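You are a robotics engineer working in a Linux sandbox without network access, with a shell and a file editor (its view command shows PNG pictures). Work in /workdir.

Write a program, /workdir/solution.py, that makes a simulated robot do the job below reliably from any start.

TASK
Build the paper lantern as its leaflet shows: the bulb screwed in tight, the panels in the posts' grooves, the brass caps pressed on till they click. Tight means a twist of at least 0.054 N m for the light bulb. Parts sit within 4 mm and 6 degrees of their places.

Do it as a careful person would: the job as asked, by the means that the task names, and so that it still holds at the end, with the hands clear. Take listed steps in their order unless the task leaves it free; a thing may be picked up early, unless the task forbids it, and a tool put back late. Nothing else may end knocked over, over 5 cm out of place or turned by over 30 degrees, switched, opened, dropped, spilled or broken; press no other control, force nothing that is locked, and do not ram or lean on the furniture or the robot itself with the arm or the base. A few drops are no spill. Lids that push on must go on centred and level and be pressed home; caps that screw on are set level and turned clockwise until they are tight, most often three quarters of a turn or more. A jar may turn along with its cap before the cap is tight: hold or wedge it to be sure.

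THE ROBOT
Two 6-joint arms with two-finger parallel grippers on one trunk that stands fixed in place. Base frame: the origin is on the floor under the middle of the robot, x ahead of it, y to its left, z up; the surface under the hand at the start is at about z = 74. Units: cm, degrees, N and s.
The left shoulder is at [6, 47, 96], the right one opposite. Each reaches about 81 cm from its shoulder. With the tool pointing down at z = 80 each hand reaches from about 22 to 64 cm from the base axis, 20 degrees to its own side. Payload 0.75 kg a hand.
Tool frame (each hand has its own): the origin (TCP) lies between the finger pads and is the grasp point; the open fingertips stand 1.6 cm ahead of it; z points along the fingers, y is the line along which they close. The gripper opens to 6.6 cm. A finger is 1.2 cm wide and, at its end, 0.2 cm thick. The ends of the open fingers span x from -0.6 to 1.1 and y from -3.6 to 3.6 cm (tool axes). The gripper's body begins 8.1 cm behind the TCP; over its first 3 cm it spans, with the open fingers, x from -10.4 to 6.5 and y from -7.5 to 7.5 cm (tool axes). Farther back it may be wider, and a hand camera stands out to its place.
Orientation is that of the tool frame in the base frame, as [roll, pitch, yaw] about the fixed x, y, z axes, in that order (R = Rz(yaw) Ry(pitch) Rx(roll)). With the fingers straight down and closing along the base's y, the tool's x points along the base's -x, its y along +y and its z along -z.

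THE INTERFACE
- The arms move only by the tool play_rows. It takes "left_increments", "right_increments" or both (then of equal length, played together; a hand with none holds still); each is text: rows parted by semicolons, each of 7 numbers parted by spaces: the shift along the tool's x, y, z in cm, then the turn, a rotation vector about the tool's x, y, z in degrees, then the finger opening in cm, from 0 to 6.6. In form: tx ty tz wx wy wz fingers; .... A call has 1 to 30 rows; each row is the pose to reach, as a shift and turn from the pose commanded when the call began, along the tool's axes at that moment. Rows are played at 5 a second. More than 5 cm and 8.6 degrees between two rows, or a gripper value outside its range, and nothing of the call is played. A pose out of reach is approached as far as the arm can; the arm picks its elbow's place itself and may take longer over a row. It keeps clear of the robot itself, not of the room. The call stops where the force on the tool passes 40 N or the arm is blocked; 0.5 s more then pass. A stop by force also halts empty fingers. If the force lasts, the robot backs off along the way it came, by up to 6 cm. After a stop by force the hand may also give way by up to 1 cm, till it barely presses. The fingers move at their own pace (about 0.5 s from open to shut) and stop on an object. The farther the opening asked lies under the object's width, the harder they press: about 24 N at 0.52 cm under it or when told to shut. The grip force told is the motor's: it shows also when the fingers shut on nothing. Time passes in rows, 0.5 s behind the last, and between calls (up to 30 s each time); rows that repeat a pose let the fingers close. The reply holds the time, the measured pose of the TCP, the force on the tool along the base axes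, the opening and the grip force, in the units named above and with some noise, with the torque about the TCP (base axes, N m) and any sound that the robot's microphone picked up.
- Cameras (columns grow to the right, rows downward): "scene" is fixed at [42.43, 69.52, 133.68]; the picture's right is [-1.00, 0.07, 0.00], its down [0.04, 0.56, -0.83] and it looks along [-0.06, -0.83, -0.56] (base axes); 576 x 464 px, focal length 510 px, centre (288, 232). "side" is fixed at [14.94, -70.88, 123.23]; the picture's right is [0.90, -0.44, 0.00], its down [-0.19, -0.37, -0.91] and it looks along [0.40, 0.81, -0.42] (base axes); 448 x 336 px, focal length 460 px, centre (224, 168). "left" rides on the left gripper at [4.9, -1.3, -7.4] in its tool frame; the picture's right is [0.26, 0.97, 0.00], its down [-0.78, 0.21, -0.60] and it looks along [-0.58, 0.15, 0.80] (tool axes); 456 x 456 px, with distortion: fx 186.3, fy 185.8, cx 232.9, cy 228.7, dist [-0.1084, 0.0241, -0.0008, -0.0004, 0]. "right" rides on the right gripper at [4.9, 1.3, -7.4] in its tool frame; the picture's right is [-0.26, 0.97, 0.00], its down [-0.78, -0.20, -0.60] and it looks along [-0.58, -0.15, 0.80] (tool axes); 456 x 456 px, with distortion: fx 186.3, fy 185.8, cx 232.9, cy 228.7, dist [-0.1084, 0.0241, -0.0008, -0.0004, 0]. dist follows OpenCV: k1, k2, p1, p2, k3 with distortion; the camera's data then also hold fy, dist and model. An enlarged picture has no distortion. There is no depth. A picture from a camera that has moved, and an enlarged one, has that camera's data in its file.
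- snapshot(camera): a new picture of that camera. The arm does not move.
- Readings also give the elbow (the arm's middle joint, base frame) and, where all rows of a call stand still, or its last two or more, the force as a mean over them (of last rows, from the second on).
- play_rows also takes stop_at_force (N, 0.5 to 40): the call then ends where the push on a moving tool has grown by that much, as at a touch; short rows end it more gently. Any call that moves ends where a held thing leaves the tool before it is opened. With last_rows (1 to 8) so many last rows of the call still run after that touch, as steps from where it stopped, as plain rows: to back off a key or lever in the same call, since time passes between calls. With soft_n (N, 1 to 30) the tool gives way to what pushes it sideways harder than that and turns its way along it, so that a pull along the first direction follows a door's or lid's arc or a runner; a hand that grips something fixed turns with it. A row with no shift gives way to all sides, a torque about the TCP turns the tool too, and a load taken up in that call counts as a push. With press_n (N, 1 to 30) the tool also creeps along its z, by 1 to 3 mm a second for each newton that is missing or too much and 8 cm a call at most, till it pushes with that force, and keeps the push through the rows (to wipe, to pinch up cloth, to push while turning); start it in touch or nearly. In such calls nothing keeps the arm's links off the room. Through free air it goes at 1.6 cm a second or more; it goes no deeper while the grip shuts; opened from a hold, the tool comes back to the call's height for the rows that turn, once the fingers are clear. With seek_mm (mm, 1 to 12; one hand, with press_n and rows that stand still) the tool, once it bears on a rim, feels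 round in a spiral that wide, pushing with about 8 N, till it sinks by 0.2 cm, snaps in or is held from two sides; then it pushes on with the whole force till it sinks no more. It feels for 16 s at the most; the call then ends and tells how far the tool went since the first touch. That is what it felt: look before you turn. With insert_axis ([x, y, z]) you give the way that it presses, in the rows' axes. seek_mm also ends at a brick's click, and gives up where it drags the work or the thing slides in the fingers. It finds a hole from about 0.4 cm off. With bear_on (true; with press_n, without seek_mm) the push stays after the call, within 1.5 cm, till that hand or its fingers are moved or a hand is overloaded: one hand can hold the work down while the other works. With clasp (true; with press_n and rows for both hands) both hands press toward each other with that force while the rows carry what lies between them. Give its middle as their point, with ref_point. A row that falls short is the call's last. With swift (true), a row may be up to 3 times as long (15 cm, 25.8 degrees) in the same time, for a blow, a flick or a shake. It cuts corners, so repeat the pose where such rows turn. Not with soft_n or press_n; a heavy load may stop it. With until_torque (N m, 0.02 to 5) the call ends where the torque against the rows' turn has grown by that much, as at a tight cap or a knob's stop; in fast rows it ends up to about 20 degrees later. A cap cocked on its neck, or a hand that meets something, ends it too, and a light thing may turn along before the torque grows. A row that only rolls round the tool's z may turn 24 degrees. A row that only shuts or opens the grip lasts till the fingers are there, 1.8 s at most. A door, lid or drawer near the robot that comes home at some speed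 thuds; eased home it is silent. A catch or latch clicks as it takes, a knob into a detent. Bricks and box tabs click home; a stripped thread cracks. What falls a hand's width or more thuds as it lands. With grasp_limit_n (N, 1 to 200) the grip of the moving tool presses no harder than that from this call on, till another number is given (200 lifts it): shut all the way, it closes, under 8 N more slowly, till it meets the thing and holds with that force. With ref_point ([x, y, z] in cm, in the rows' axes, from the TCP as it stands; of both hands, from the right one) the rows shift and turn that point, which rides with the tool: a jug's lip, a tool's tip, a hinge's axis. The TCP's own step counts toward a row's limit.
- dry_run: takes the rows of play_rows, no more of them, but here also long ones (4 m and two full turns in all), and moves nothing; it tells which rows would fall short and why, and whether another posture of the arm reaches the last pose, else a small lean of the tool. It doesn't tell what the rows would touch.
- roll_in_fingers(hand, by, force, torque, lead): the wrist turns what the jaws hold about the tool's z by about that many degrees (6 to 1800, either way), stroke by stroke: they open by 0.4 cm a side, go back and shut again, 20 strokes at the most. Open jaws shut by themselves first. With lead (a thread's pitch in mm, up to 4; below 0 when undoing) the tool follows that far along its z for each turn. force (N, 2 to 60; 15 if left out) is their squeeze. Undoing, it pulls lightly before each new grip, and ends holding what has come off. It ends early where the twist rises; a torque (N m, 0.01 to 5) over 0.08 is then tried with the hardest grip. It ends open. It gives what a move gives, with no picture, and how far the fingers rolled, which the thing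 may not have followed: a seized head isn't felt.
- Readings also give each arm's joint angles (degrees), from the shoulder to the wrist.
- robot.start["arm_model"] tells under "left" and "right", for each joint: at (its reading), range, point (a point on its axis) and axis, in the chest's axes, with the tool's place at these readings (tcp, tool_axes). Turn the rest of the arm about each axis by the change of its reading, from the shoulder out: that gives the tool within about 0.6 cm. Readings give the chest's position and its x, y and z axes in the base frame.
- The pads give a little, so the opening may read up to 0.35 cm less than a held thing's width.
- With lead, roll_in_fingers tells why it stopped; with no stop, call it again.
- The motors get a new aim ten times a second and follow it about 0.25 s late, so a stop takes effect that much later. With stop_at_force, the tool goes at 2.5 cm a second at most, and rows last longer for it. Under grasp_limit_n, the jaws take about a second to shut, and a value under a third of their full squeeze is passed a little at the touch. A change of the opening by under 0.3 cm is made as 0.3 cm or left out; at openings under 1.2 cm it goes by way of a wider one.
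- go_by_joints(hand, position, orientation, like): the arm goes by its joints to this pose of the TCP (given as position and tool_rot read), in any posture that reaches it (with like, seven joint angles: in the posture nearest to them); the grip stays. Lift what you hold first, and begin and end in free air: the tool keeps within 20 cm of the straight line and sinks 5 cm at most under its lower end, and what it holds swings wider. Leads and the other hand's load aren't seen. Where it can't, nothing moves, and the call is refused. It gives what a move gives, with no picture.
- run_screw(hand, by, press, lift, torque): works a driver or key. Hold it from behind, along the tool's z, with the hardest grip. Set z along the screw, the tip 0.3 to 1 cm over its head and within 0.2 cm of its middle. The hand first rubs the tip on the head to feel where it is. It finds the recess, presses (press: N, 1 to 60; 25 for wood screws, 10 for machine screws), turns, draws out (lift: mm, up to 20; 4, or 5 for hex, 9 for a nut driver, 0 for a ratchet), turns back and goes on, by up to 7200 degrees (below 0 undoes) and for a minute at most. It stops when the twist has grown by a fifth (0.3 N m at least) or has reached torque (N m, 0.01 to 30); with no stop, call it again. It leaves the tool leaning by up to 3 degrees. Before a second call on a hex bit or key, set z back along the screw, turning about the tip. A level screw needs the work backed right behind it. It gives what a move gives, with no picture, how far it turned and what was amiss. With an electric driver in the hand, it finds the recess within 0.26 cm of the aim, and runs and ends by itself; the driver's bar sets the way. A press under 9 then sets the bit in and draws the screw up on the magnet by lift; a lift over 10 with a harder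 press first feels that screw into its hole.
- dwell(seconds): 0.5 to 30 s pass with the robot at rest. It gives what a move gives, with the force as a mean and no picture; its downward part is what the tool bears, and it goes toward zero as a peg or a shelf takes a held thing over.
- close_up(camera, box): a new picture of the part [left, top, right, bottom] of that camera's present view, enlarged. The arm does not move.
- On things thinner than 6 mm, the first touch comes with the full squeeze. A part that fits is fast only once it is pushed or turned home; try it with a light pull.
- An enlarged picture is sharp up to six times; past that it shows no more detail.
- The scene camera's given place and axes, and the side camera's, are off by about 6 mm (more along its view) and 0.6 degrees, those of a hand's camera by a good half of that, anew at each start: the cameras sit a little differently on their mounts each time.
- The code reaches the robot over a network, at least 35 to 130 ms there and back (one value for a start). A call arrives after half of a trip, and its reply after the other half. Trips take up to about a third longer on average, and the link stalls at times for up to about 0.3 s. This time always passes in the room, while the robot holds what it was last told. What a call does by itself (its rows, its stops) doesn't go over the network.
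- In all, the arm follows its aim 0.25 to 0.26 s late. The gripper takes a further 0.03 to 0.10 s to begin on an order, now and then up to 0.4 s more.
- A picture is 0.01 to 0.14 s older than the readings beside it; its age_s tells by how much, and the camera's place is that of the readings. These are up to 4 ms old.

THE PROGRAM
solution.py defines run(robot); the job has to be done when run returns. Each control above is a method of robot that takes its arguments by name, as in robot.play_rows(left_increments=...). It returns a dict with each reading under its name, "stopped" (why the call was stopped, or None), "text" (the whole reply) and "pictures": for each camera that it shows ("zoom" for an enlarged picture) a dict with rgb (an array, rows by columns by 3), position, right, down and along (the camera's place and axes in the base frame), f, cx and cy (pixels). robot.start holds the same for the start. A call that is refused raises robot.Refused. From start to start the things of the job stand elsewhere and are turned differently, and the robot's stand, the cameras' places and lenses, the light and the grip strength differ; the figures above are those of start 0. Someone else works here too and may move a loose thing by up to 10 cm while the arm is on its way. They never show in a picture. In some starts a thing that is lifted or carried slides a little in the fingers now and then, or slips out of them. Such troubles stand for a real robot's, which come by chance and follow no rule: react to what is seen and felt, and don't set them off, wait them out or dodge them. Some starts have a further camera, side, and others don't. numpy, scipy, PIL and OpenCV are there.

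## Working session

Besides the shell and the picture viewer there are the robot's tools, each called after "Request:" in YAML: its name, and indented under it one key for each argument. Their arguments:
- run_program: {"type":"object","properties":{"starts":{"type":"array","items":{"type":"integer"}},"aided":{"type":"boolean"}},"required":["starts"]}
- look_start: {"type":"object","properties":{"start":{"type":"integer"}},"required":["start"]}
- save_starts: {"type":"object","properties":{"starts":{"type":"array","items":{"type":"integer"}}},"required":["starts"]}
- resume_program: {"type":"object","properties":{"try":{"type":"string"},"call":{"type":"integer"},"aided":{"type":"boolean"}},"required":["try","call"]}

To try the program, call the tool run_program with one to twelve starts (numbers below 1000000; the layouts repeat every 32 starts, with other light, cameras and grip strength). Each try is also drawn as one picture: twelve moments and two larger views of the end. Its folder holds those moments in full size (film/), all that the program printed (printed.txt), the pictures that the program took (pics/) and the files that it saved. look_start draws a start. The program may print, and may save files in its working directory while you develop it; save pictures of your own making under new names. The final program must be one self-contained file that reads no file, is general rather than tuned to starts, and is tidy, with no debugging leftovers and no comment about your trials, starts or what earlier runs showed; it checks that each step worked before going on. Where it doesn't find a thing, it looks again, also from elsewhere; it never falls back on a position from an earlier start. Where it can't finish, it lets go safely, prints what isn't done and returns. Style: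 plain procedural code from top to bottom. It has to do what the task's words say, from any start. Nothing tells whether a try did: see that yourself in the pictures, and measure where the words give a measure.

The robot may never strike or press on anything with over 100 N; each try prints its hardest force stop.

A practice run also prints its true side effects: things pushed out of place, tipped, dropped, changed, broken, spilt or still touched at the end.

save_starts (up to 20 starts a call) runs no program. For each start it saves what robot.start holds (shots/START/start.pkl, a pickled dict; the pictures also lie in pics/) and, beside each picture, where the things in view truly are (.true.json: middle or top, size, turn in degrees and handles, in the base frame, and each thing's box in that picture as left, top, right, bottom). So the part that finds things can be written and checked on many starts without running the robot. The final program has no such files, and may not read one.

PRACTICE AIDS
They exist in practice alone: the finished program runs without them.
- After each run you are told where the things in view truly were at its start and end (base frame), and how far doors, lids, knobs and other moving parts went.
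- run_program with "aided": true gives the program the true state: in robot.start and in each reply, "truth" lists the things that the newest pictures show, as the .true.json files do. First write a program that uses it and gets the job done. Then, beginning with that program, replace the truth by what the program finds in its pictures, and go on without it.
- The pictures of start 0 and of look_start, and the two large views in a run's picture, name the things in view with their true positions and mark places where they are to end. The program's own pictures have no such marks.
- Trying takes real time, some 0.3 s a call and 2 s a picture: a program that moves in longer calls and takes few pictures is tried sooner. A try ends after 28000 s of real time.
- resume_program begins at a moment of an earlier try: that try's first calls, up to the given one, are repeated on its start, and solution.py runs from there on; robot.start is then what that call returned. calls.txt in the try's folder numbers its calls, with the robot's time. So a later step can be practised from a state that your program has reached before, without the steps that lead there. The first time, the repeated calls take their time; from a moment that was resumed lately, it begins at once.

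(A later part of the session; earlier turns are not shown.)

```bash
cd /workdir && cat src/g_*.py
```

```text
# ---------------------------------------------------------------- finding the parts: by colour, then by edges

KIT = ["base", "bulb", "frame"] + [f"{kind} {k}" for kind in ("post", "panel", "cap") for k in (1, 2, 3, 4)]
DARK, ORANGE, BRASS, PALE, WHITE = range(5)
LEAST_MERIT = {"racks": 0.72, "base": 0.8, "frame": 0.8, "bulb": 0.8, "post": 0.8, "cap": 0.92}
LOOKALIKES = {"racks": ["racks"], "base": ["frame"], "frame": ["base"], "bulb": ["base", "panel"], "cap": ["cap"],
              "post": ["post", "panel"]}
LYING = {"cap": shift(-1.35, 0, 0.85) @ turn_y(90 * DEG), "bulb": shift(-3.6, 0, 0.8) @ turn_y(79 * DEG)}


def grid_points(xs, ys, zs):
    return np.stack(combinations(xs, ys, zs), 1).astype(float)


def rim_points(x, y, z):
    points = grid_points(np.linspace(-x, x, 5), np.linspace(-y, y, 5), [z])
    return points[(np.abs(points[:, 0]) == x) | (np.abs(points[:, 1]) == y)]


def all_round(count, period=2 * np.pi):
    return np.arange(count) * period / count


def colour_pattern(kind):
    """How a part may rest on the table, and probes (points, colour, weight) that tell it by its colours.

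    The very first point is one that must show its colour.
    """
    if kind == "base":
        return turn_z(all_round(9, np.pi / 2)), [
            (grid_points([0, -0.8, 0.8], [0, -0.8, 0.8], [4]), PALE, 0.4), (rim_points(6.4, 6.4, 1.6), DARK, 0.7),
            (rim_points(8.8, 8.8, 1.2), DARK, -0.4)]
    if kind == "frame":
        return turn_z(all_round(18, np.pi)), [
            (grid_points([0, -2.5, 2.5], [0], [4]), DARK, 0.3), (rim_points(5.9, 5.9, 0.6), DARK, 0.8),
            (rim_points(7.8, 7.8, 0.5), DARK, -0.4), (grid_points([-2, 2], [-2.4, 0, 2.4], [0]), DARK, -0.25)]
    if kind == "racks":
        slots = [12, 16, 20, 24]
        rims = np.r_[grid_points(slots, [2.2, 4.5, 6.8], [13.5]), grid_points(slots, [-0.1, 9.1], [4, 8, 12])]
        return turn_z(np.arange(-6, 7, 2) * DEG), [
            (grid_points([0], [2.6, -2.6, 7.8, -7.8], [12, 3, 6, 9, 15, 16.8]), ORANGE, 0.7),
            (grid_points([0], [2.6, -2.6, 7.8, -7.8], [0.5, 18.6]), ORANGE, -0.1),
            (grid_points([-2.4, 0, 2.4], [-10.4, -5.2, 0, 5.2, 10.4], [6, 14]), ORANGE, -0.3),
            (rims, ORANGE, 0.6), (grid_points([10, 18, 26], [-1.8, 10.8], [6, 15]), ORANGE, -0.2)]
    if kind == "post":
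        lying = turn_z(all_round(60)) @ shift(-8, 0, 0.8) @ turn_y(90 * DEG)
        return np.r_[lying, turn_z(all_round(6, np.pi / 2))], [
            (grid_points([0], [0], [8, 0.5, 3, 5.5, 10.5, 13, 15, 16.8]), ORANGE, 1.1),
            (np.r_[grid_points([0], [-2, 2], [1, 5, 10, 15]), grid_points([0], [0], [-1.5])], ORANGE, -0.6)]
    if kind == "bulb":
        return turn_z(all_round(24)) @ LYING[kind], [
            (np.r_[grid_points([0], [0], [3.6, 2.3, 6.6]), grid_points([0], [-1.1, 1.1], [3.6, 5.6])], WHITE, 1.0),
            (np.r_[grid_points([0], [-2.7, 2.7], [2, 5.5]), grid_points([0], [0], [-1, 8.8])], WHITE, -0.6),
            (grid_points([0], [-1.3, 1.3], [0.4]), WHITE, -0.2)]
    return np.r_[turn_z(all_round(24)) @ LYING[kind], [np.eye(4)]], [
        (np.r_[grid_points([0], [0], [1.35, 0.4, 2.3]), grid_points([0], [-0.55, 0.55], [0.25, 1, 1.85])], BRASS, 1.1),
        (np.r_[grid_points([0], [-1.5, 1.5], [0.3, 1.3, 2.3]), grid_points([0], [0], [-0.9, 3.5])], BRASS, -0.6)]


def colour_layers(rgb):
    """Redness, yellowness and brightness, which shade changes little."""
    logs = np.log(cv2.GaussianBlur(rgb, (0, 0), 0.7).astype(np.float32) + 10)
    return np.array([logs[..., 0] - logs[..., 1], logs[..., 1] - logs[..., 2], logs.mean(2)])


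def colour_maps(view):
    """For each colour of the kit, how much each pixel has it. They are judged against the wood of the table."""
    layers = colour_layers(view["rgb"])
    wood = (np.abs(layers[0] - 0.15) < 0.09) & (np.abs(layers[1] - 0.25) < 0.11) & (layers[2] > 4)
    table = np.median(layers[:, wood], axis=1) if wood.mean() > 0.03 else np.array([0.15, 0.25, 4.8])
    red, yellow, bright = layers - table[:, None, None]

    def over(value, softness):
        return np.clip(0.5 + value / softness, 0, 1)

    pale = over(-0.045 - red, 0.05) * over(-0.04 - yellow, 0.07)
    purplish = over(1.1 * red - yellow - 0.1, 0.06) * over(red + 0.125, 0.04) * over(0.07 - yellow, 0.1)
    return np.array([
        purplish * over(0.3 - bright, 0.4),
        over(red - 0.11, 0.07) * over(1.5 * red + 0.08 - yellow, 0.1) * over(yellow, 0.1),
        over(yellow - 1.5 * red - 0.15, 0.12) * over(yellow - 0.14, 0.1),
        pale * over(bright + 0.45, 0.3), pale * over(bright - 0.12, 0.25)])


def covered(cell, view, bodies):
    """Which pixels of an enlarged picture show one of the bodies."""
    pixels = grid_points(np.arange(1, view["size"][0], 3), np.arange(1, view["size"][1], 3), [1])
    ends = np.c_[(pixels[:, :2] - view["centre"]) / view["focal"], pixels[:, 2]] * 300
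    hit = np.zeros(len(ends), bool)
    for body, boxes in bodies:
        camera = inverse(body) @ pose_of(cell, view["camera"])
        hit |= blocked(apply(camera, ends), camera[:3, 3], boxes)
    coarse = hit.reshape(len(range(1, view["size"][0], 3)), -1).T.astype(np.uint8)
    return cv2.resize(coarse, view["size"].tolist(), interpolation=cv2.INTER_NEAREST) > 0


def unexplained_colours(cell, view, kind):
    """The picture's colour maps without the known things that look like a kind of part."""
    known = [(pose_of(cell, name), shape_of(name)["boxes"]) for name in parts(cell, *LOOKALIKES[kind])
             if name not in cell["lost"]]
    leaflets, valves = grown(cell["scenery"][:2], 1.5), [(pose, boxes[:1]) for pose, boxes in cell["scenery"][2:]]
    return colour_maps(view) * ~covered(cell, view, grown(known, 0.45) + (valves if kind == "cap" else leaflets))


def colour_at(cell, view, colour_map, points):
    """How much of a colour the picture shows at points of the room; nothing where they lie outside it."""
    seen = apply(inverse(pose_of(cell, view["camera"])), points)
    pixels = np.clip(to_pixels(view, seen) + 0.5, 0, view["size"] - 1).astype(int)
    return colour_map[pixels[..., 1], pixels[..., 0]] * inside_picture(view, seen, 0)


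def colour_score(cell, view, maps, probes, poses):
    return sum(weight * colour_at(cell, view, maps[colour], apply(poses, points)).mean(-1)
               for points, colour, weight in probes)


def colour_guesses(cell, view, maps, kind, places):
    """Poses of a part at the places on the table, with how well each suits the picture's colours; best first."""
    rests, probes = colour_pattern(kind)
    middles = np.unique(apply(rests, probes[0][0][0]).round(), axis=0)
    places = places[colour_at(cell, view, maps[probes[0][1]], places[:, None] + middles).max(1) > 0.3]
    scores = np.array([colour_score(cell, view, maps, probes, shift(*places.T) @ rest) for rest in rests])
    rest, place = np.unravel_index(np.argsort(-scores.ravel())[:6000], scores.shape)
    return shift(*places[place].T) @ rests[rest], scores[rest, place], places[place]


def enter_part(cell, camera, name, pose):
    """Enters a part about where a camera shows it."""
    if name == "base" and name in cell["poses"]:
        pose = max(pose @ turn_z(all_round(4)), key=lambda turned: turned[:3, 0] @ cell["poses"][name][:3, 0])
    corners = corners_of_shape(shape_of(name), pose)
    axes, error = inverse(pose) @ shift(*corners.mean(0)), min(0.3 + 0.05 * np.ptp(corners, axis=0).max(), 1.2)
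    set_frame(cell, name, pose, doubt((8, 8, 0.02), (0.1, 0.1, 40), axes) + doubt(0.03, 2) * (kind_of(name) in LYING))
    rows = relation(cell, camera, name)[1]
    near = doubt((error, error, 50), (200, 200, 2 if name == "racks" else 9), axes)
    absorb(cell, rows, rows @ cell["doubt"] @ rows.T + PICTURE_DOUBT, np.linalg.inv(near))
    if kind_of(name) == "post":
        cell["unread"][name] = np.zeros(2)


def fill_racks(cell, names=SLOTS):
    play_of = {"panel": doubt((0.15, 0.08, 0.03), (1.5, 0.15, 0.7)), "post": doubt((0.08, 0.08, 0.03), (0.5, 0.5, 2))}
    for name in names:
        set_frame(cell, name, SLOTS[name], play_of[kind_of(name)], "racks")
    cell["unread"].update({name: np.zeros(2) for name in names if kind_of(name) == "post"})


def right_panels(cell):
    """A panel can lean only a little in its rack. One that seems to lean more has been mixed up with the next."""
    fill_racks(cell, [name for name in parts(cell, "panel")
                      if cell["parents"][name] == "racks" and cell["poses"][name][2, 2] < np.cos(3.5 * DEG)])


def examine(cell, camera, name, guess, spot):
    """Takes a close picture of a guess, and enters the part if both its edges and its colours are there."""
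    kind, corners = kind_of(name), corners_of_shape(shape_of(name), guess)
    view = take_view(cell, camera, round_about(np.r_[corners, corners + 15 * Z * (name == "racks")], 1.8))
    maps, probes = unexplained_colours(cell, view, kind), colour_pattern(kind)[1]
    steps = np.arange(-2, 2.1, 0.2) * (1.7 if name == "racks" else 1)
    places = grid_points(spot[0] + steps, spot[1] + steps, [TABLE])
    poses, scores, _ = colour_guesses(cell, view, maps, kind, places)
    poses, best, best_merit = poses[scores > max(0.3, scores.max(initial=0) - 0.4)], None, LEAST_MERIT[kind]
    for _ in range(12):
        if len(poses) == 0:
            break
        trial = copy_of(cell)
        enter_part(trial, camera, name, poses[0])
        quality = measure(trial, view, name, least_count=36) or 0
        merit = quality + 0.5 * colour_score(trial, view, maps, probes, pose_of(trial, name))
        middle = corners_of(trial, name).mean(0)[None] * (1, 1, 0) + TABLE * Z
        if quality and merit > best_merit and free_places(trial, middle, 0.3, [name, *cell["lost"]], False)[0]:
            best, best_merit = trial, merit
        poses = poses[np.trace(poses[:, :3, :3] @ poses[0, :3, :3].T, axis1=1, axis2=2) < 1 + 2 * np.cos(20 * DEG)]
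    if best and name == "racks":
        set_frame(cell, name, best["poses"][name], doubt((0.3, 0.3, 0.03), (0.1, 0.1, 1)))
    elif best:
        cell.update(best, arms=cell["arms"])
    return best is not None


def free_places(cell, places, radius, without, scenery=True):
    """Which places on the table have no known thing within a radius."""
    poses, halves = box_list(GROUND[1:] + cell["scenery"] * scenery + loose_bodies(cell, without))
    local = ((places[:, None, None] + 1.2 * Z - poses[:, None, :3, 3]) @ poses[:, :3, :3])[:, :, 0]
    return np.linalg.norm(np.maximum(np.abs(local) - halves, 0), axis=2).min(1) > radius


def search_view(cell, camera, missing, places):
    """Looks for the missing parts in one camera's picture of these places. Gives those that are still missing."""
    view = take_view(cell, camera, places)
    missing = list(missing)
    for kind in dict.fromkeys(kind_of(name) for name in missing):
        poses, scores, spots = colour_guesses(cell, view, unexplained_colours(cell, view, kind), kind,
                                              places[free_places(cell, places, 0.5, missing)])
        left, misses = scores > 0.42, 0
        while left.any() and misses < 3 and kind in map(kind_of, missing):
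            best, name = np.argmax(left), next(name for name in missing if kind_of(name) == kind)
            if examine(cell, camera, name, poses[best], spots[best]):
                missing.remove(name)
            else:
                misses += 1
            left &= np.linalg.norm(spots - spots[best], axis=1) > (2.4 if kind == "cap" else 5)
    return missing


def in_sight(cell, camera, points, name=None):
    """Which points, of the room or within a part, a camera sees, and not from too far."""
    pose = pose_of(cell, camera)
    seen = apply(inverse(pose), points)
    lens = cell["lenses"][camera]
    sighted = inside_picture(lens, seen, 20) & (np.linalg.norm(seen, axis=1) < lens["focal"][0] / 3.6)
    for body, boxes in screens(cell, camera, name):
        sighted &= ~blocked(apply(inverse(body), points), apply(inverse(body), pose[:3, 3]), boxes)
    return sighted


def bench(cell):
    """The places on the table where a part of the kit may be."""
    if "racks" in cell["poses"]:
        return apply(pose_of(cell, "racks"), grid_points(np.arange(-9, 42, 0.5), np.arange(-49, 28, 0.5), [0]))
    return grid_points(np.arange(23, 72, 0.5), np.arange(-62, 48, 0.5), [TABLE])


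def fixed_cameras(cell):
    return [camera for camera in cell["lenses"] if camera.split()[0] not in HANDS]


def free_hands(cell):
    return [hand for hand in HANDS if not cell["arms"][hand]["holds"]]


def outlooks(cell, point, distances, margin, count):
    """Pairs of a free hand and a posture from which it sees a point."""
    return [(hand, q) for hand in free_hands(cell) for q in viewpoints(cell, hand, point, distances, margin, (), count)]


def nearest_free_hand(cell, name):
    middle = pose_of(cell, name)[:3, 3]
    return min(free_hands(cell), key=lambda hand: np.linalg.norm(pose_of(cell, hand)[:3, 3] - middle))


def find_parts(cell, missing, near=None, rounds=10):
    """Searches the table, or its part near a point, for parts. Gives those that were not found."""
    places = bench(cell)
    places = places if near is None else places[np.linalg.norm(places - near, axis=1) < 16]
    samples = cell["random"].permutation(places)[::20]
    samples = samples[free_places(cell, samples, 1, missing)] + Z
    unseen = np.ones(len(samples))
    cameras = fixed_cameras(cell) if near is None else sorted(cell["lenses"], key=lambda camera: np.linalg.norm(
        pose_of(cell, camera)[:3, 3] - near) / cell["lenses"][camera]["focal"][0])
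    for turn in range((len(cameras) + rounds) * (len(samples) > 0)):
        if not missing:
            break
        if turn < len(cameras):
            camera = cameras[turn]
        else:
            target = samples[cell["random"].choice(len(samples), p=unseen / unseen.sum())]
            options = outlooks(cell, target, (28, 48), 4, 20)
            if not options:
                continue
            hand, q = max(options, key=lambda option: unseen @ in_sight(
                imagine_at(cell, *option), option[0] + " camera", samples))
            if not go_look(cell, hand, q):
                continue
            camera = hand + " camera"
        sighted = in_sight(cell, camera, samples)
        if sighted.any():
            unseen[sighted] *= 0.15 if turn >= len(cameras) else 0.5
            missing = search_view(cell, camera, missing, places[cKDTree(samples[sighted]).query(places)[0] < 5])
    return missing


def locate_racks(cell):
    """Looks at the row of posts from its side, which tells best where the racks are, and enters what stands in them."""
    rack = pose_of(cell, "racks")
    fronts = apply(rack, grid_points([-1.5], [-10, -5, 0, 5, 10], [3, 10, 19]))

    def worth(option):
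        trial, camera = imagine_at(cell, *option), option[0] + " camera"
        sight = unit(fronts.mean(0) - pose_of(trial, camera)[:3, 3])
        return in_sight(trial, camera, fronts).mean() + 0.5 * sight @ rack[:3, 0] - joint_travel(cell, *option) / 600

    hand, q = max(outlooks(cell, fronts.mean(0), (26, 42), 4.5, 40), key=worth, default=(None, None))
    insist(hand and go_look(cell, hand, q), "no free way")
    trial = dict(copy_of(cell), scenery=[])
    for name in ["racks", *SLOTS]:
        del trial["poses"][name]
    insist(examine(trial, hand + " camera", "racks", rack, rack[:3, 3]), "the racks are not seen")
    fill_racks(trial)
    set_scenery(trial)
    shown = round_about(np.concatenate([corners_of(trial, name) for name in SLOTS]), 1)
    seen = look(trial, hand + " camera", list(SLOTS), shown)
    insist(sum((seen[post] or 0) > 0.55 for post in parts(trial, "post")) >= 3, "the posts are not seen")
    cell.update(trial, arms=cell["arms"])


def check_cameras(cell):
    """Learns where the fixed cameras really are. One that does not show the base as expected is given up."""
    racks = round_about(np.concatenate([corners_of(cell, name) for name in SLOTS]), 1)
    for camera in fixed_cameras(cell):
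        if look(cell, camera, ["base"], round_about(corners_of(cell, "base"), 2.5))["base"]:
            look(cell, camera, list(SLOTS), racks)
        elif point_doubt(cell, camera, "base", [(0, 0, 0)]) > 0.5 and len(fixed_cameras(cell)) > 1:
            del cell["lenses"][camera]


def is_at(cell, name, pose, parent):
    """Looks whether a lost part is at this pose on a parent, and enters it there if so."""
    lost = {key: cell[key][name] for key in ("poses", "parents", "lost")}
    set_frame(cell, name, pose, doubt(0.15, 2), parent)
    points = shape_of(name)["boxes"][0]
    for helper in (None, nearest_free_hand(cell, name)):
        if (sharpen(cell, name, parent, points, 0.05, [name], helper, rounds=2)[name] or 0) > 0.6:
            return True
        set_frame(cell, name, pose, doubt(0.15, 2), parent)
    for key, value in lost.items():
        cell[key][name] = value
    return False


def find_turned(cell):
    """Looks whether the base is still about where it was, but turned, and enters it so if it is."""
    inner = apply(pose_of(cell, "base"), rim_points(6, 6, BASE_TOP + 0.2))
    for camera in sorted(cell["lenses"], key=lambda camera: -in_sight(cell, camera, inner, "base").mean())[:2]:
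        view, trials = take_view(cell, camera, round_about(corners_of(cell, "base"), 3.5)), []
        for angle in np.arange(-45, 31, 15) * DEG:
            trial = copy_of(cell)
            change_axes(trial, "base", turn_z(angle))
            loosen(trial, "base", doubt((0.4, 0.4, 0.02), (0.1, 0.1, 6)))
            trials.append((measure(trial, view, "base", least_count=220) or 0, trial))
        quality, trial = max(trials, key=lambda option: option[0])
        if quality > 0.52:
            cell.update(trial, arms=cell["arms"])
            cell["lost"].pop("base", None)
            return True
    return False


def locate_lost(cell):
    """Seeks each lost part where it last rested, near where it was lost, and then anywhere."""
    for name, spot in sorted(cell["lost"].items()):
        rested = cell["rested"].get(name)
        if not (find_turned(cell) if name == "base" else rested and is_at(cell, name, *rested)):
            insist(kind_of(name) in LOOKALIKES and not (find_parts(cell, [name], spot, 5) and find_parts(cell, [name])),
                   f"{name} is not found")
        cell["fitted"] = {key: part for key, part in cell["fitted"].items() if cell["parents"][part]}
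        if name in cell["unread"]:
            read_grooves(cell)


def check_places(cell, names):
    """Looks with the fixed cameras whether parts are still where they were, and seeks those that are not."""
    for name in names:
        points, quality = round_about(corners_of(cell, name), 1.5), None
        inner = (corners_of(cell, name) + corners_of(cell, name).mean(0)) / 2
        for camera in fixed_cameras(cell):
            if not quality and in_sight(cell, camera, inner, name).mean() > 0.7:
                quality = look(cell, camera, [name], points)[name]
        if quality == 0:
            lose(cell, name)
    locate_lost(cell)


def set_scenery(cell):
    """Keeps the arms off what is no part of the job: the leaflets behind the kit and the other kits beside it."""
    if "racks" not in cell["poses"]:
        cell["scenery"], cell["ceiling"] = [], [(np.eye(4), np.array([((22, -90, 70), (90, 90, 93)),
                                                                       ((66, -90, 70), (90, 90, 108))], float))]
        return
    rack = pose_of(cell, "racks")
    leaning = np.array([((0, 0, 0), (12, 100, 34))], float)
    cell["scenery"] = [(rack @ shift(33.7, -25, 0) @ turn_y(28 * DEG), leaning),
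                       (rack @ shift(28.5, -149, 0) @ turn_y(28 * DEG), leaning),
                       (rack, np.array([((-1, -110, 0), (20, -43.2, 8.6)), ((-2, -110, 0), (20.7, -42.7, 1.7)),
                                        ((-9, -110, 0), (-1, -53, 5)), ((-1.9, -36.9, 0), (3.1, -32.2, 2)),
                                        ((2.5, 15.2, 0), (26, 38, 5.5)), ((-9, 32, 0), (34, 90, 12))], float))]
    cell["ceiling"] = []


# ---------------------------------------------------------------- which way the posts' grooves face
# Of two opposite sides of a post, just one is grooved. So each side that is seen tells about one axis.

def sides_in_view(cell, view, name):
    """For each side of a post, rows of three pixels: on its middle line and on the strips beside a groove there."""
    pose, _, _, hiding = sighting(cell, view["camera"], name)
    sides = []
    for turn in turn_z(all_round(4)):
        side, before = pose @ turn, [(turn.T @ body, boxes) for body, boxes in grown(hiding, 0.4)]
        points = edge_samples(view, GROOVE_LINE, side, before)[0]
        eye = inverse(side)[:3, 3]
        width = 0.6 * np.cos(heading(eye)) * view["focal"][0] / np.linalg.norm(eye - 9 * Z)
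        points = points[np.full(len(points), width > 4 and abs(heading(eye)) < 55 * DEG)]
        sides.append(to_pixels(view, apply(side, points[:, None] + np.outer((0, -0.55, 0.55), Y))))
    return sides


def note_grooves(cell, view, name):
    """Adds a picture's evidence on a post's grooves; with enough of it, turns the post's axes to face them."""
    signs, red = cell["unread"][name].copy(), np.log(cv2.GaussianBlur(view["rgb"], (0, 0), 0.7)[..., 0] + 10.0)
    for k, pixels in enumerate(sides_in_view(cell, view, name)):
        if len(pixels):
            columns, rows = np.clip(pixels + 0.5, 0, view["size"] - 1).astype(int).T
            darker = np.median((red[rows[1:], columns[1:]] - red[rows[0], columns[0]]).min(0))
            signs[k % 2] += np.clip((darker - 0.22) / 0.18, -1, 1) * min(len(pixels) / 25, 1) * (1 if k < 2 else -1)
    cell["unread"][name] = signs
    if np.abs(signs).min() > 0.7:
        change_axes(cell, name, turn_z(heading(np.sign(signs)) - np.pi / 4))
        del cell["unread"][name]


def read_grooves(cell):
    for _ in range(8):
        posts = list(cell["unread"])
        if not posts:
            return
        shown = round_about(np.concatenate([corners_of(cell, post) for post in posts]), 0.5)
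        options, worth = outlooks(cell, shown.mean(0), (16, 36), 3, 25), []
        for hand, q in options:
            trial = imagine_at(cell, hand, q)
            view = imagine_view(trial, hand + " camera", shown)
            news = [min(len(pixels) / 30, 1) * (abs(cell["unread"][post][k % 2]) <= 0.7)
                    for post in posts for k, pixels in enumerate(sides_in_view(trial, view, post))]
            worth.append(sum(news) - joint_travel(cell, hand, q) / 200)
        hand, q = options[np.argmax(worth)] if options else (None, None)
        if hand and go_look(cell, hand, q):
            view = take_view(cell, hand + " camera", shown)
            for post in [post for post in posts if measure(cell, view, post, leeway_of(cell, post))]:
                note_grooves(cell, view, post)
    insist(not cell["unread"], "the grooves of the posts are not seen")
```

```bash
cd /workdir && cat src/b_*.py; ./lg 047_start133 | grep -v " see " | awk '/CHECKPOINT/||/!!/||/pick_up (left|right)/||/let_go/||/hover/||/is_seated/' | head -70 | cut -c1-200
```

```text
# ---------------------------------------------------------------- the shapes of the parts
# A shape has lines (two ends and the normals of the two faces that meet there), perhaps the profile
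# of a turned body, and boxes (low and high corner) that it fills. Each part stands on its z = 0.

CORNERS = np.array([(1, 1), (-1, 1), (-1, -1), (1, -1)])
PITCH = 5.44
BASE_TOP, HOLE_FLOOR, SOCKET_TOP = 2.8, 0.8, 4.78
POST_SHOULDER, POST_TIP = 15.48, 17.6
PANEL_HALF, PANEL_HEIGHT = 4.9, 13.4
PLATE, HANDLE_LOW, HANDLE_TOP = 1.0, 3.22, 4.63
POST_TOP = HOLE_FLOOR + POST_SHOULDER
KNOB, KNOB_HEIGHT = 0.85, 1.85
SLOTS = {**{f"post {k + 1}": shift(0, y, 0) for k, y in enumerate((-7.8, -2.6, 2.6, 7.8))},
         **{f"panel {k + 1}": flat_pose(x, 4.5, np.pi / 2, 0.4) for k, x in enumerate((12, 16, 20, 24))}}


def outline(points, normal):
    points = np.array(points, float)
    return [(start, end, normal, normal) for start, end in zip(points, np.roll(points, -1, 0))]


def circle(x, y, z, radius, normal=Z):
    angles = np.arange(20) * np.pi / 10
    return outline([(x + 1.008 * radius * np.cos(a), y + 1.008 * radius * np.sin(a), z) for a in angles], normal)


def prism(points, low, high):
    """The edges of an upright prism whose cross-section runs anticlockwise."""
    points = np.c_[points, np.zeros(len(points))]
    ends = np.roll(points, -1, 0)
    normals = unit(np.cross(ends - points, Z))
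    lines = []
    for start, end, normal, before in zip(points, ends, normals, np.roll(normals, 1, 0)):
        lines.append((start + high * Z, end + high * Z, normal, Z))
        lines.append((start + low * Z, end + low * Z, normal, -Z))
        if np.cross(before, normal)[2] > 0:
            lines.append((start + low * Z, start + high * Z, before, normal))
    return lines


def block(x, y, low, high):
    return (-x, -y, low), (x, y, high)


def make_shape(lines, solid, profile=None, more_boxes=()):
    return {"lines": np.array(lines, float).reshape(-1, 4, 3), "solid": np.array(solid, float).reshape(-1, 2, 3),
            "profile": None if profile is None else np.array(profile, float),
            "boxes": np.array(list(solid) + list(more_boxes), float).reshape(-1, 2, 3)}


def base_shape():
    lines = prism(7.0 * CORNERS, 0.035, 2.71) + circle(0, 0, SOCKET_TOP, 0.935)
    for corner in CORNERS:
        lines += outline(np.c_[PITCH * corner + 0.84 * CORNERS, [BASE_TOP] * 4], Z)
    socket = [(1.59, BASE_TOP), (1.59, SOCKET_TOP - 0.05), (0.9, SOCKET_TOP - 0.05)]
    return make_shape(lines, [block(7, 7, 0, BASE_TOP - 0.03)], socket, [block(1.5, 1.5, BASE_TOP, SOCKET_TOP)])


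def post_shape(grooved=True):
    """The grooves face the post's own +x and +y."""
    half = [(0.8, -0.8)] + grooved * [(0.8, -0.303), (0.4, -0.303), (0.4, 0.303), (0.8, 0.303)]
    section = half + [(0.8, 0.8)] + [(y, x) for x, y in half[::-1]] + [(-0.8, -0.8)]
    pin = [(0.355, POST_SHOULDER), (0.355, 17.1), (0.164, POST_TIP), (0, POST_TIP)]
    return make_shape(prism(section, 0, POST_SHOULDER), [block(0.8, 0.8, 0, POST_SHOULDER)], pin,
                      [block(0.33, 0.33, POST_SHOULDER, POST_TIP)])


def panel_shape():
    """The panel's own x runs along its width."""
    lines = prism(CORNERS * (PANEL_HALF, 0.25), 0, PANEL_HEIGHT)
    window = np.array([(4.23 * a, 0, PANEL_HEIGHT / 2 + 6.02 * b) for a, b in CORNERS])
    for start, end in zip(window, np.roll(window, -1, 0)):
        inward = unit(np.cross(end - start, Y))
        lines.append((start, end, inward, inward))
    lines += outline(window + 0.25 * Y, Y) + outline(window - 0.25 * Y, -Y)
    return make_shape(lines, [], None, [block(PANEL_HALF, 0.25, 0, PANEL_HEIGHT)])


def frame_shape():
    """The handle runs along the frame's own x."""
    lines = prism(6.7 * CORNERS, 0, PLATE) + prism(4.125 * CORNERS[::-1], 0, PLATE)
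    lines += prism(CORNERS * (5.74, 0.61), HANDLE_LOW, HANDLE_TOP)
    boxes = [block(5.74, 0.61, HANDLE_LOW, HANDLE_TOP)]
    for a, b in CORNERS:
        lines += circle(PITCH * a, PITCH * b, PLATE, 0.425) + circle(PITCH * a, PITCH * b, 0, 0.425, -Z)
    for low, high in ((4.125, 6.7), (-6.7, -4.125)):
        boxes += [((low, -6.7, 0), (high, 6.7, PLATE)), ((-6.7, low, 0), (6.7, high, PLATE)),
                  ((0.9 * (low + high) / 2 - 0.6, -0.5, PLATE), (0.9 * (low + high) / 2 + 0.6, 0.5, HANDLE_LOW))]
    return make_shape(lines, boxes)


def racks_shape():
    """The racks of the posts and the panels. They are known by the outlines of what stands in them."""
    lines, solid = [], []
    for name, place in SLOTS.items():
        half, top = ((0.8, 0.8), POST_SHOULDER) if "post" in name else ((0.25, PANEL_HALF), PANEL_HEIGHT + 0.4)
        lines += prism(place[:2, 3] + CORNERS * half, 2.2, top)
        solid.append((np.r_[place[:2, 3] - half, 0], np.r_[place[:2, 3] + half, top]))
    wood = [block(2.05, 10.6, 0, 2.2), ((9.9, -1, 0), (26.1, 10, 0.4)), ((10.8, 0.5, 0.4), (25.2, 8.5, 2.5))]
    return dict(make_shape(lines, solid), boxes=np.array(wood))


def cap_shape():
    profile = [(0, 0), (0.76, 0), (0.85, 0.09), (0.85, 1.19), (0.6, 1.39), (0.85, 1.85), (0.62, 2.34), (0.05, 2.71),
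               (0, 2.71)]
    return make_shape(circle(0, 0, 0, 0.49, -Z), [], profile, [block(0.8, 0.8, 0, 2.6)])


def bulb_shape():
    profile = [(0, 0), (0.3, 0.07), (0.62, 0.3), (0.78, 0.55), (0.78, 1.76), (1.14, 1.76), (1.29, 2.3), (1.47, 3.63),
               (1.74, 4.87), (1.74, 5.84), (1.25, 6.9), (0.45, 7.33), (0, 7.38)]
    return make_shape([], [], profile, [block(0.75, 0.75, 0, 1.76), block(1.35, 1.35, 1.76, 3.6),
                                        block(1.65, 1.65, 3.6, 7.2)])


SHAPES = {"base": base_shape(), "post": post_shape(), "panel": panel_shape(), "frame": frame_shape(),
          "cap": cap_shape(), "bulb": bulb_shape(), "racks": racks_shape()}
PLAIN_POST = post_shape(False)
GROOVE_LINE = make_shape([((0.8, 0, 2.5), (0.8, 0, POST_SHOULDER - 0.3), X, X)], [])


def kind_of(name):
    return name.rstrip("0123456789 ")


def shape_of(name):
    return SHAPES[kind_of(name)]


# ---------------------------------------------------------------- the shape of an arm

FINGER_TIP = 1.55
TIPS = np.array([0.3, 0, FINGER_TIP])
HAND_BODY = np.array([((-2.5, -7.5, -11.2), (3.2, 7.5, -8.1)), ((-3, -3, -18), (3.5, 3, -11.2)),
                      ((-10.8, -2.6, -15), (-2.5, 2.6, -9))])
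CAMERA_STALK = np.array([((3.2, 0.1, -10), (6.3, 2.5, -6.3))])
ARM_LINKS = {1: [((-2.5, -3.5, 0), (2.5, 3.5, 30)), ((-2.5, -3.5, 27), (9, 3.5, 33))],
             2: [((-2.6, -3.3, 0), (2.6, 3.3, 30))], 4: [((-2.8, -3, -2.5), (2.8, 3, 4))]}


def mirrored(boxes):
    return np.sort(boxes * (1, -1, 1), axis=1)


def finger_bodies(tool, opening, slices=(0, 0.5, 1.2, 2.4, 4.2, 9.7)):
    """Both fingers as steps: they widen and thicken from the tip back."""
    finger = np.array([((-0.3 - 0.31 * taper, 0, FINGER_TIP - back),
                        (0.9 + 0.34 * taper, 0.2 + 0.33 * taper, FINGER_TIP - front))
                       for front, back, taper in zip(slices, slices[1:], np.minimum(slices[1:], 6.6))])
    return [(tool @ shift(0, opening / 2, 0), finger), (tool @ shift(0, -opening / 2, 0), mirrored(finger))]


def body_boxes(hand):
    return np.concatenate([HAND_BODY, CAMERA_STALK if hand == "right" else mirrored(CAMERA_STALK)])


def arm_bodies(hand, links, opening):
    """The arm as bodies: each a pose with the boxes that it carries."""
    return ([(links[k], np.array(boxes, float)) for k, boxes in ARM_LINKS.items()]
            + [(links[6], body_boxes(hand))] + finger_bodies(links[6], opening))
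[80 147s] CHECKPOINT surveyed
[80 147s] pick_up left cap 3 lean 50 az -24 at [-0.84  0.    1.83] [68.52  6.19 74.85] yaw 141.7 tilt 90.0
[95 199s]   -> hover mm [-1.  -0.5 -0.1] deg [ 0.1  0.3 -0.2]
[96 200s] let_go left cap 3 [39.44 -8.5  73.9 ] yaw -30.0 tilt 0.1 lean -42 az -32
[99 203s] CHECKPOINT set_base 0
[99 203s] pick_up right bulb lean 40 az 32 at [-0.48  0.08  5.42] [60.81 -8.88 74.79] yaw 75.0 tilt 79.2
[115 239s]   -> hover mm [ 1.1  0.4 -1.2] deg [ 0.   0.2 -0. ]
[116 240s] let_go right bulb [35.87  2.04 74.74] yaw -180.0 tilt 79.5 lean 43 az 139
[119 243s] pick_up right bulb lean 21 az 1 at [-0.5   0.    5.24] [36.06  1.62 74.82] yaw -179.8 tilt 80.5
[130 268s]   -> hover mm [-0.  -0.6 -0.7] deg [-0.1  0.1 -0.2]
[132 269s] let_go right bulb [47.66  7.89 77.9 ] yaw 83.9 tilt 0.1 lean -56 az 84
[135 272s]   -> is_seated bulb 0 True mm [-0.2 -0.4  1.1] deg [ 0.6 -0.5 75. ]
[135 272s] CHECKPOINT fit_next 1
[195 373s] CHECKPOINT screw_bulb 1
[195 373s] pick_up left post 1 lean 30 az 91 at [-0.26  0.    9.65] [35.59 12.24 74.02] yaw -88.8 tilt 0.1
[208 402s]   -> hover mm [ 0.3  0.3 -0.6] deg [-0.2  0.   0.1]
[214 408s] let_go left post 1 [53.82  3.54 74.83] yaw 100.3 tilt 0.8 lean 31 az -81
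[217 412s]   -> is_seated post 1 3 True mm [-0.  -0.1  0.9] deg [-0.3 -0.3 -0.2]
[217 412s] CHECKPOINT fit_next 2
[217 412s] pick_up left post 4 lean 30 az -93 at [0.26 0.   9.65] [35.53 27.94 74.04] yaw -91.8 tilt 0.6
[232 443s] !! Trouble: post 4 does not get over its place.
[237 449s] !! Trouble: post 4 does not get over its place.
[244 456s]   -> hover mm [-1.5 -0.2 -0.7] deg [ 0.  -0.3 -0.2]
[249 463s] let_go left post 4 [39.94  1.53 75.12] yaw 9.8 tilt 20.4 lean 55 az 12
[264 489s]   -> is_seated post 4 2 False mm [0. 0. 0.] deg [0. 0. 0.]
[264 489s] !! Trouble: post 4 is not at its seat.
[281 503s] pick_up left post 3 lean 30 az -89 at [-0.26  0.   11.15] [35.72 22.6  74.06] yaw 90.7 tilt 0.1
[293 526s] !! Trouble: post 3 does not get over its place.
[299 533s] !! Trouble: post 3 does not get over its place.
[311 541s] !! Trouble: post 3 does not get over its place.
[318 556s]   -> hover mm [-1.7  0.3  2.7] deg [0.3 0.4 0.1]
[324 570s] !! Trouble: post 3 is no longer in the hand.
[324 570s] !! Stopped: a step has failed again and again.
[326 578s] !! Not done: post, panel, frame, cap.
```

```bash
cd /workdir && ./lg 047_start133 see | awk -F'[][ ]' '$2>=193 && $2<=266' | cut -c1-200; sed -n '/^def set_post/,/^def in_grooves/p' src/j_*.py | head -90
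```

```text
[193 371s]   -> roll_wrist -180 tq 0.01 w 5.43 g 0.10 Fz 0.50 z 81.82
[193 371s]   -> turn_bulb True
[194 371s]    see 194 left base q0.88 n286 s1  [0.   0.03 0.03] [ 0.  -0.1 -0.1]
[194 371s]    see 194 left bulb q0.89 n91 s1  [ 0.01 -0.   -0.14] [-0.1 -0.2 -0. ]
[195 373s] CHECKPOINT screw_bulb 1
[195 373s] ===== keep_site 
[195 373s] keep_site site [47.58  7.79 73.98] yaw 8.7 tilt 0.1 base [47.47  8.04 73.96] yaw 8.7 tilt 0.2
[195 373s] ===== fit_next post
[195 373s] pick_up left post 1 lean 30 az 91 at [-0.26  0.    9.65] [35.59 12.24 74.02] yaw -88.8 tilt 0.1
[197 383s]    see 197 scene post 1 q0.83 n248 s2  [ 0.01 -0.   -0.  ] [ 0.1 -0.  -0.2]
[202 388s]    see 202 scene post 1 q0.83 n205 s1  [ 0.21  0.11 -0.08] [ 0.6 -0.6 -0.2]
[202 388s]   -> line_up None sd 0.207 mm [355.9 121.3 783. ] deg [  0.1  -0.7 -89.4]
[202 388s]   -> pick_up width 1.48
[206 400s]    see 206 right base q0.67 n242 s6  [ 0.27  0.06 -0.14] [-0.   0.   0.3]
[206 400s]    see 206 right post 1 q0.81 n195 s1  [ 0.03 -0.12  0.12] [-0.1 -0.3  0.3]
[207 400s]    see 207 scene base q0.73 n173 s4  [-0.04 -0.13 -0.  ] [ 0.  -0.  -0.2]
[207 400s]    see 207 scene post 1 q0.57 n128 s1  [-0.04  0.02  0.05] [-0.1 -0.1  0.2]
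[207 400s]   -> line_up base sd 0.026 mm [ 55.8 -58.5  39.6] deg [-8.8 -0.4 90.2]
[208 402s]   -> hover mm [ 0.3  0.3 -0.6] deg [-0.2  0.   0.1]
[209 403s]   -> ease_in mm [ 1.4  1.  -1.1] deg [-0.1 -0.5 -0.3] F [-0.65  0.47 -1.2 ] read [11.5 -8.7 -2.3]
[210 406s]   -> ease_in mm [ 3.6  1.6 -4.9] deg [ 0.  -0.9 -0.4] F [-0.32  0.24 -1.5 ] read [-9.9  7.3  0.4]
[211 407s]   -> ease_in mm [ 3.   0.6 -3.6] deg [-0.  -0.8 -0.1] F [-0.  -0.  -1.5] read [ 0.9 -1.3  3.6]
[212 408s]   -> ease_in mm [ 2.1 -0.1  0.9] deg [-0.2 -0.5 -0.1] F [-0. -0. -3.] read [-1.3  0.1  7.9]
[213 408s]    see 213 left base q0.94 n236 s2  [-0.    0.04 -0.13] [0.1 0.1 0.1]
[213 408s]    see 213 left post 1 q0.95 n161 s3  [-0.28 -0.01 -0.  ] [0.1 1.8 1.8]
[214 408s]    see 214 right base q0.63 n231 s2  [ 0.02  0.03 -0.04] [0. 0. 0.]
[214 408s]    see 214 right post 1 q0.81 n147 s1  [ 0.1   0.02 -0.08] [ 0.1 -0.5 -0.3]
[214 408s]   -> line_up base sd 0.035 mm [ 54.3 -54.4   8.9] deg [-0.8  0.5 91.3]
[214 408s] let_go left post 1 [53.82  3.54 74.83] yaw 100.3 tilt 0.8 lean 31 az -81
[217 412s]    see 217 left base q0.93 n165 s6  [-0.05  0.07  0.12] [ 0.   0.  -0.1]
[217 412s]    see 217 left post 1 q0.78 n225 s1  [ 0.   -0.02  0.1 ] [-0.3 -0.3 -0.2]
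[217 412s]   -> is_seated post 1 3 True mm [-0.  -0.1  0.9] deg [-0.3 -0.3 -0.2]
[217 412s] CHECKPOINT fit_next 2
[217 412s] ===== fit_next post
[217 412s] pick_up left post 4 lean 30 az -93 at [0.26 0.   9.65] [35.53 27.94 74.04] yaw -91.8 tilt 0.6
[220 423s]    see 220 left post 4 q0.77 n210 s2  [0.01 0.08 0.03] [ 0.3  0.6 -0.5]
[225 428s]    see 225 side post 4 q0.52 n207 s4  [-0.2   0.03 -0.25] [ 0.9  1.5 -0.2]
[226 428s]    see 226 scene post 4 q0.71 n111 s6  [ 0.09 -0.   -0.23] [-0.2 -3.1  0.4]
[226 428s]   -> line_up None sd 0.164 mm [355.1 280.2 780.2] deg [ -1.   -0.9 -91.8]
[226 428s]   -> pick_up width 1.52
[230 441s]    see 230 left base q0.64 n244 s1  [-0.07  0.04 -0.01] [ 0.   0.  -0.3]
[230 441s]    see 230 left post 4 q0.83 n106 s1  [-0.16  0.2   0.02] [ 1.1  1.4 -0.2]
[231 441s]    see 231 scene base q0.68 n192 s1  [ 0.02 -0.03 -0.  ] [ 0.  -0.  -0.1]
[231 441s]    see 231 scene post 4 q0.73 n175 s1  [-0.15 -0.03  0.06] [-0.1  0.7 -0.7]
[231 441s]   -> line_up base sd 0.052 mm [-50.  -56.1  49. ] deg [-4.7 -4.3 -1.1]
[232 443s] !! Trouble: post 4 does not get over its place.
[235 446s]    see 235 scene base q0.70 n190 s0  [-0.01 -0.02 -0.  ] [ 0.  -0.  -0.1]
[235 446s]    see 235 scene post 4 q0.64 n210 s18  [-1.44 -0.05  0.45] [-0.   9.8 -1.7]
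[236 446s]    see 236 left base q0.63 n242 s2  [ 0.06 -0.07  0.1 ] [-0.1 -0.1  0. ]
[236 446s]    see 236 left post 4 q0.84 n113 s1  [ 0.02 -0.04  0.03] [-0.3 -0.2  0.1]
[236 446s]   -> line_up base sd 0.053 mm [-59.4 -55.3  51. ] deg [-5.7  3.  -2.5]
[237 449s] !! Trouble: post 4 does not get over its place.
[240 452s]    see 240 scene base q0.74 n189 s0  [ 0.01  0.   -0.  ] [ 0.  -0.   0.1]
[240 452s]    see 240 scene post 4 q0.67 n223 s7 WIDER [-2.23 -0.68 -0.1 ] [-3.9 14.4 -0.4]
[241 452s]    see 241 right base q0.65 n205 s8  [ 0.06  0.06 -0.01] [-0.   0.   0.1]
[241 452s]    see 241 right post 4 q0.71 n132 s7  [-0.11  0.26  0.06] [0.8 1.  0.4]
[242 452s]    see 242 left base q0.65 n198 s4  [-0.06  0.12 -0.07] [0.2 0.1 0.1]
[242 452s]    see 242 left post 4 q0.80 n164 s3  [ 0.    0.03 -0.  ] [ 0.3 -0.2 -0.1]
[242 452s]   -> line_up base sd 0.038 mm [-77.9 -62.8  36.2] deg [-8.4  9.9 -1.5]
[244 456s]   -> hover mm [-1.5 -0.2 -0.7] deg [ 0.  -0.3 -0.2]
[245 458s]   -> ease_in mm [-3.3  4.1 -4.8] deg [0.3 1.2 0.8] F [-0.65  0.47 -1.2 ] read [ 2.7 -7.9 -3.8]
[246 461s]   -> ease_in mm [-4.8  3.7 -7.3] deg [0.2 1.  0.8] F [-0.32  0.24 -1.5 ] read [-3.5  7.5  2.4]
[247 462s]   -> ease_in mm [-1.8  2.3 -3.9] deg [0.1 0.6 0.4] F [-0.  -0.  -1.5] read [-3.3  5.7  5. ]
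[248 463s]   -> ease_in mm [2.2 2.  1.9] deg [-0.5  0.7  0.8] F [-0. -0. -3.] read [ 1.9  3.1 10.8]
[249 463s]    see 249 scene base q0.71 n193 s0  [-0.01 -0.01 -0.  ] [ 0.  -0.  -0.1]
[249 463s]    see 249 scene post 4 q0.73 n250 s5 WIDER [-3.34  0.01  0.1 ] [ 0.1 19.5  0.4]
[249 463s]   -> line_up base sd 0.145 mm [-85.5 -52.8  11.3] deg [-0.6 20.2  1.2]
[249 463s] let_go left post 4 [39.94  1.53 75.12] yaw 9.8 tilt 20.4 lean 55 az 12
[252 466s]    see 252 left base q0.59 n344 s2  [ 0.01 -0.02 -0.04] [-0.1  0.1  0.2]
[252 466s]    see 252 left post 4 q0.30 n190 s2 REJECTED [-0.   -0.    0.12] [ 0.3 -0.1 -0.2]
[253 466s]    see 253 scene base q0.66 n198 s1  [-0. -0. -0.] [-0.  -0.  -0.1]
[253 466s]    see 253 scene post 4 q0.04 n300 s0 REJECTED [-0.   -0.    0.01] [ 0.   0.3 -0.1]
[254 466s]    see 254 right base q0.55 n182 s5  [0.02 0.03 0.01] [-0.  -0.   0.2]
[254 466s]    see 254 right post 4 q0.16 n137 s2 REJECTED [ 0.   -0.    0.07] [-0.1  0.8  0. ]
[255 466s]    see 255 side base q0.57 n302 s1  [ 0.    0.03 -0.01] [-0. -0. -0.]
[255 466s]    see 255 side post 4 q0.19 n196 s2 REJECTED [ 0.01 -0.   -0.01] [ 0.2  1.  -0.1]
[257 473s]    see 257 left base q0.54 n202 s1  [0.09 0.04 0.08] [-0.  -0.1  0.1]
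[257 473s]    see 257 left post 4 q0.08 n257 s1 REJECTED [ 0.01  0.08 -0.1 ] [-0.9 -0.7 -0.7]
[259 478s]    see 259 left base q0.65 n281 s1  [-0.    0.04  0.01] [ 0.  -0.  -0.1]
[259 478s]    see 259 left post 4 q0.12 n196 s1 REJECTED [ 0.03 -0.11 -0.03] [ 1.1  0.  -0.1]
[262 486s]    see 262 left base q0.72 n228 s1  [-0.04 -0.01  0.03] [-0. -0. -0.]
[262 486s]    see 262 left post 4 q0.24 n124 s5 REJECTED [0.2  0.09 0.2 ] [-2.5  2.8  0.4]
[264 489s]    see 264 left base q0.57 n312 s0  [-0.01  0.    0.01] [ 0.  -0.  -0.1]
[264 489s]    see 264 left post 4 q0.08 n226 s1 REJECTED [-0.13 -0.21 -0.06] [0.2 1.3 0. ]
[264 489s] lose post 4
[264 489s]   -> is_seated post 4 2 False mm [0. 0. 0.] deg [0. 0. 0.]
[264 489s] !! Trouble: post 4 is not at its seat.
[265 489s]    see 265 scene base q0.60 n283 s0  [-0. -0. -0.] [-0. -0. -0.]
[266 489s]    see 266 side frame q0.67 n713 s1  [-0.01 -0.    0.  ] [-0.1  0.  -0. ]
def set_post(cell, name, corner):
    """Dips a corner of the post's foot into the hole, draws it into the hole's corner and rights the post there."""
    for attempt in range(8):
        hand, _ = fetch(cell, name, seat(cell, GOALS["post"][corner]))
        hole = seat(cell, post_place(corner))
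        bring_over(cell, hand, hole, 5)
        side = tipping_sides(cell, hand, hole)[attempt % 2]
        go_straight(cell, hand, tool_for(cell, hand, tipped_post(hole, side, 0.3, 3)), hold=1)
        line_up(cell, hand, "base", [(0, 0, 0)], 0.06, afresh=attempt > 0)
        hole = seat(cell, post_place(corner))
        draw = hole[:3, :2] @ unit(side)
        hover(cell, hand, tipped_post(hole, side, 0.3, 2.5))
        ease_in(cell, hand, (tipped_post(hole, side, 0.25, 1.85), -0.8 * Z),
                (tipped_post(hole, side, 0, 1.6), 0.8 * draw - 1.2 * Z))
        ease_in(cell, hand, (shift(0, 0, 1.5) @ hole, 0.4 * draw - 1.5 * Z))
        if depth_at(cell, name, hole) > -1.65:
            ease_in(cell, hand, (shift(0, 0, 0.8) @ hole, -1.5 * Z))
        if depth_at(cell, name, hole) > -1.2:
            ease_in(cell, hand, (hole, -3 * Z))
            line_up(cell, hand, "base", [(0, 0, 0)], 0.15)
            if abs(depth_at(cell, name, seat(cell, post_place(corner)))) < 0.4:
                let_go(cell, hand, post_place(corner), doubt((0.03, 0.03, 0.1), (0.7, 0.7, 1)), "base")
                return
        ease_in(cell, hand, (shift(0, 0, 3.5 + depth_at(cell, name, hole)) @ pose_of(cell, name), 0 * Z))
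    raise RuntimeError(f"{name} does not go into its hole")


# ---------------------------------------------------------------- the panels
# The grooves are hardly wider than a panel, but a post rocks in its hole and rights itself. So an
# edge of the panel tips a post over a little and slides along it, till the groove falls onto the edge.

PANEL_FEET = [(PANEL_HALF, 0, 0), (-PANEL_HALF, 0, 0)]
SWING = 11 * DEG
TO_AND_FRO = np.array([0, 1, -1, 0])


def rocking_posts(cell, corners):
    """The posts at these corners; they may have rocked since they were last seen."""
    posts = [cell["fitted"]["post", corner % 4] for corner in corners]
    for post in posts:
        loosen(cell, post, doubt((0.02, 0.02, 0), (0.8, 0.8, 1)))
    return posts


def in_grooves(cell, hand, side):
```

```bash
cd /workdir && ./vw 047_start133 4 400 230 231 235 236 240 241 249 253
```

```text
(no output)
```

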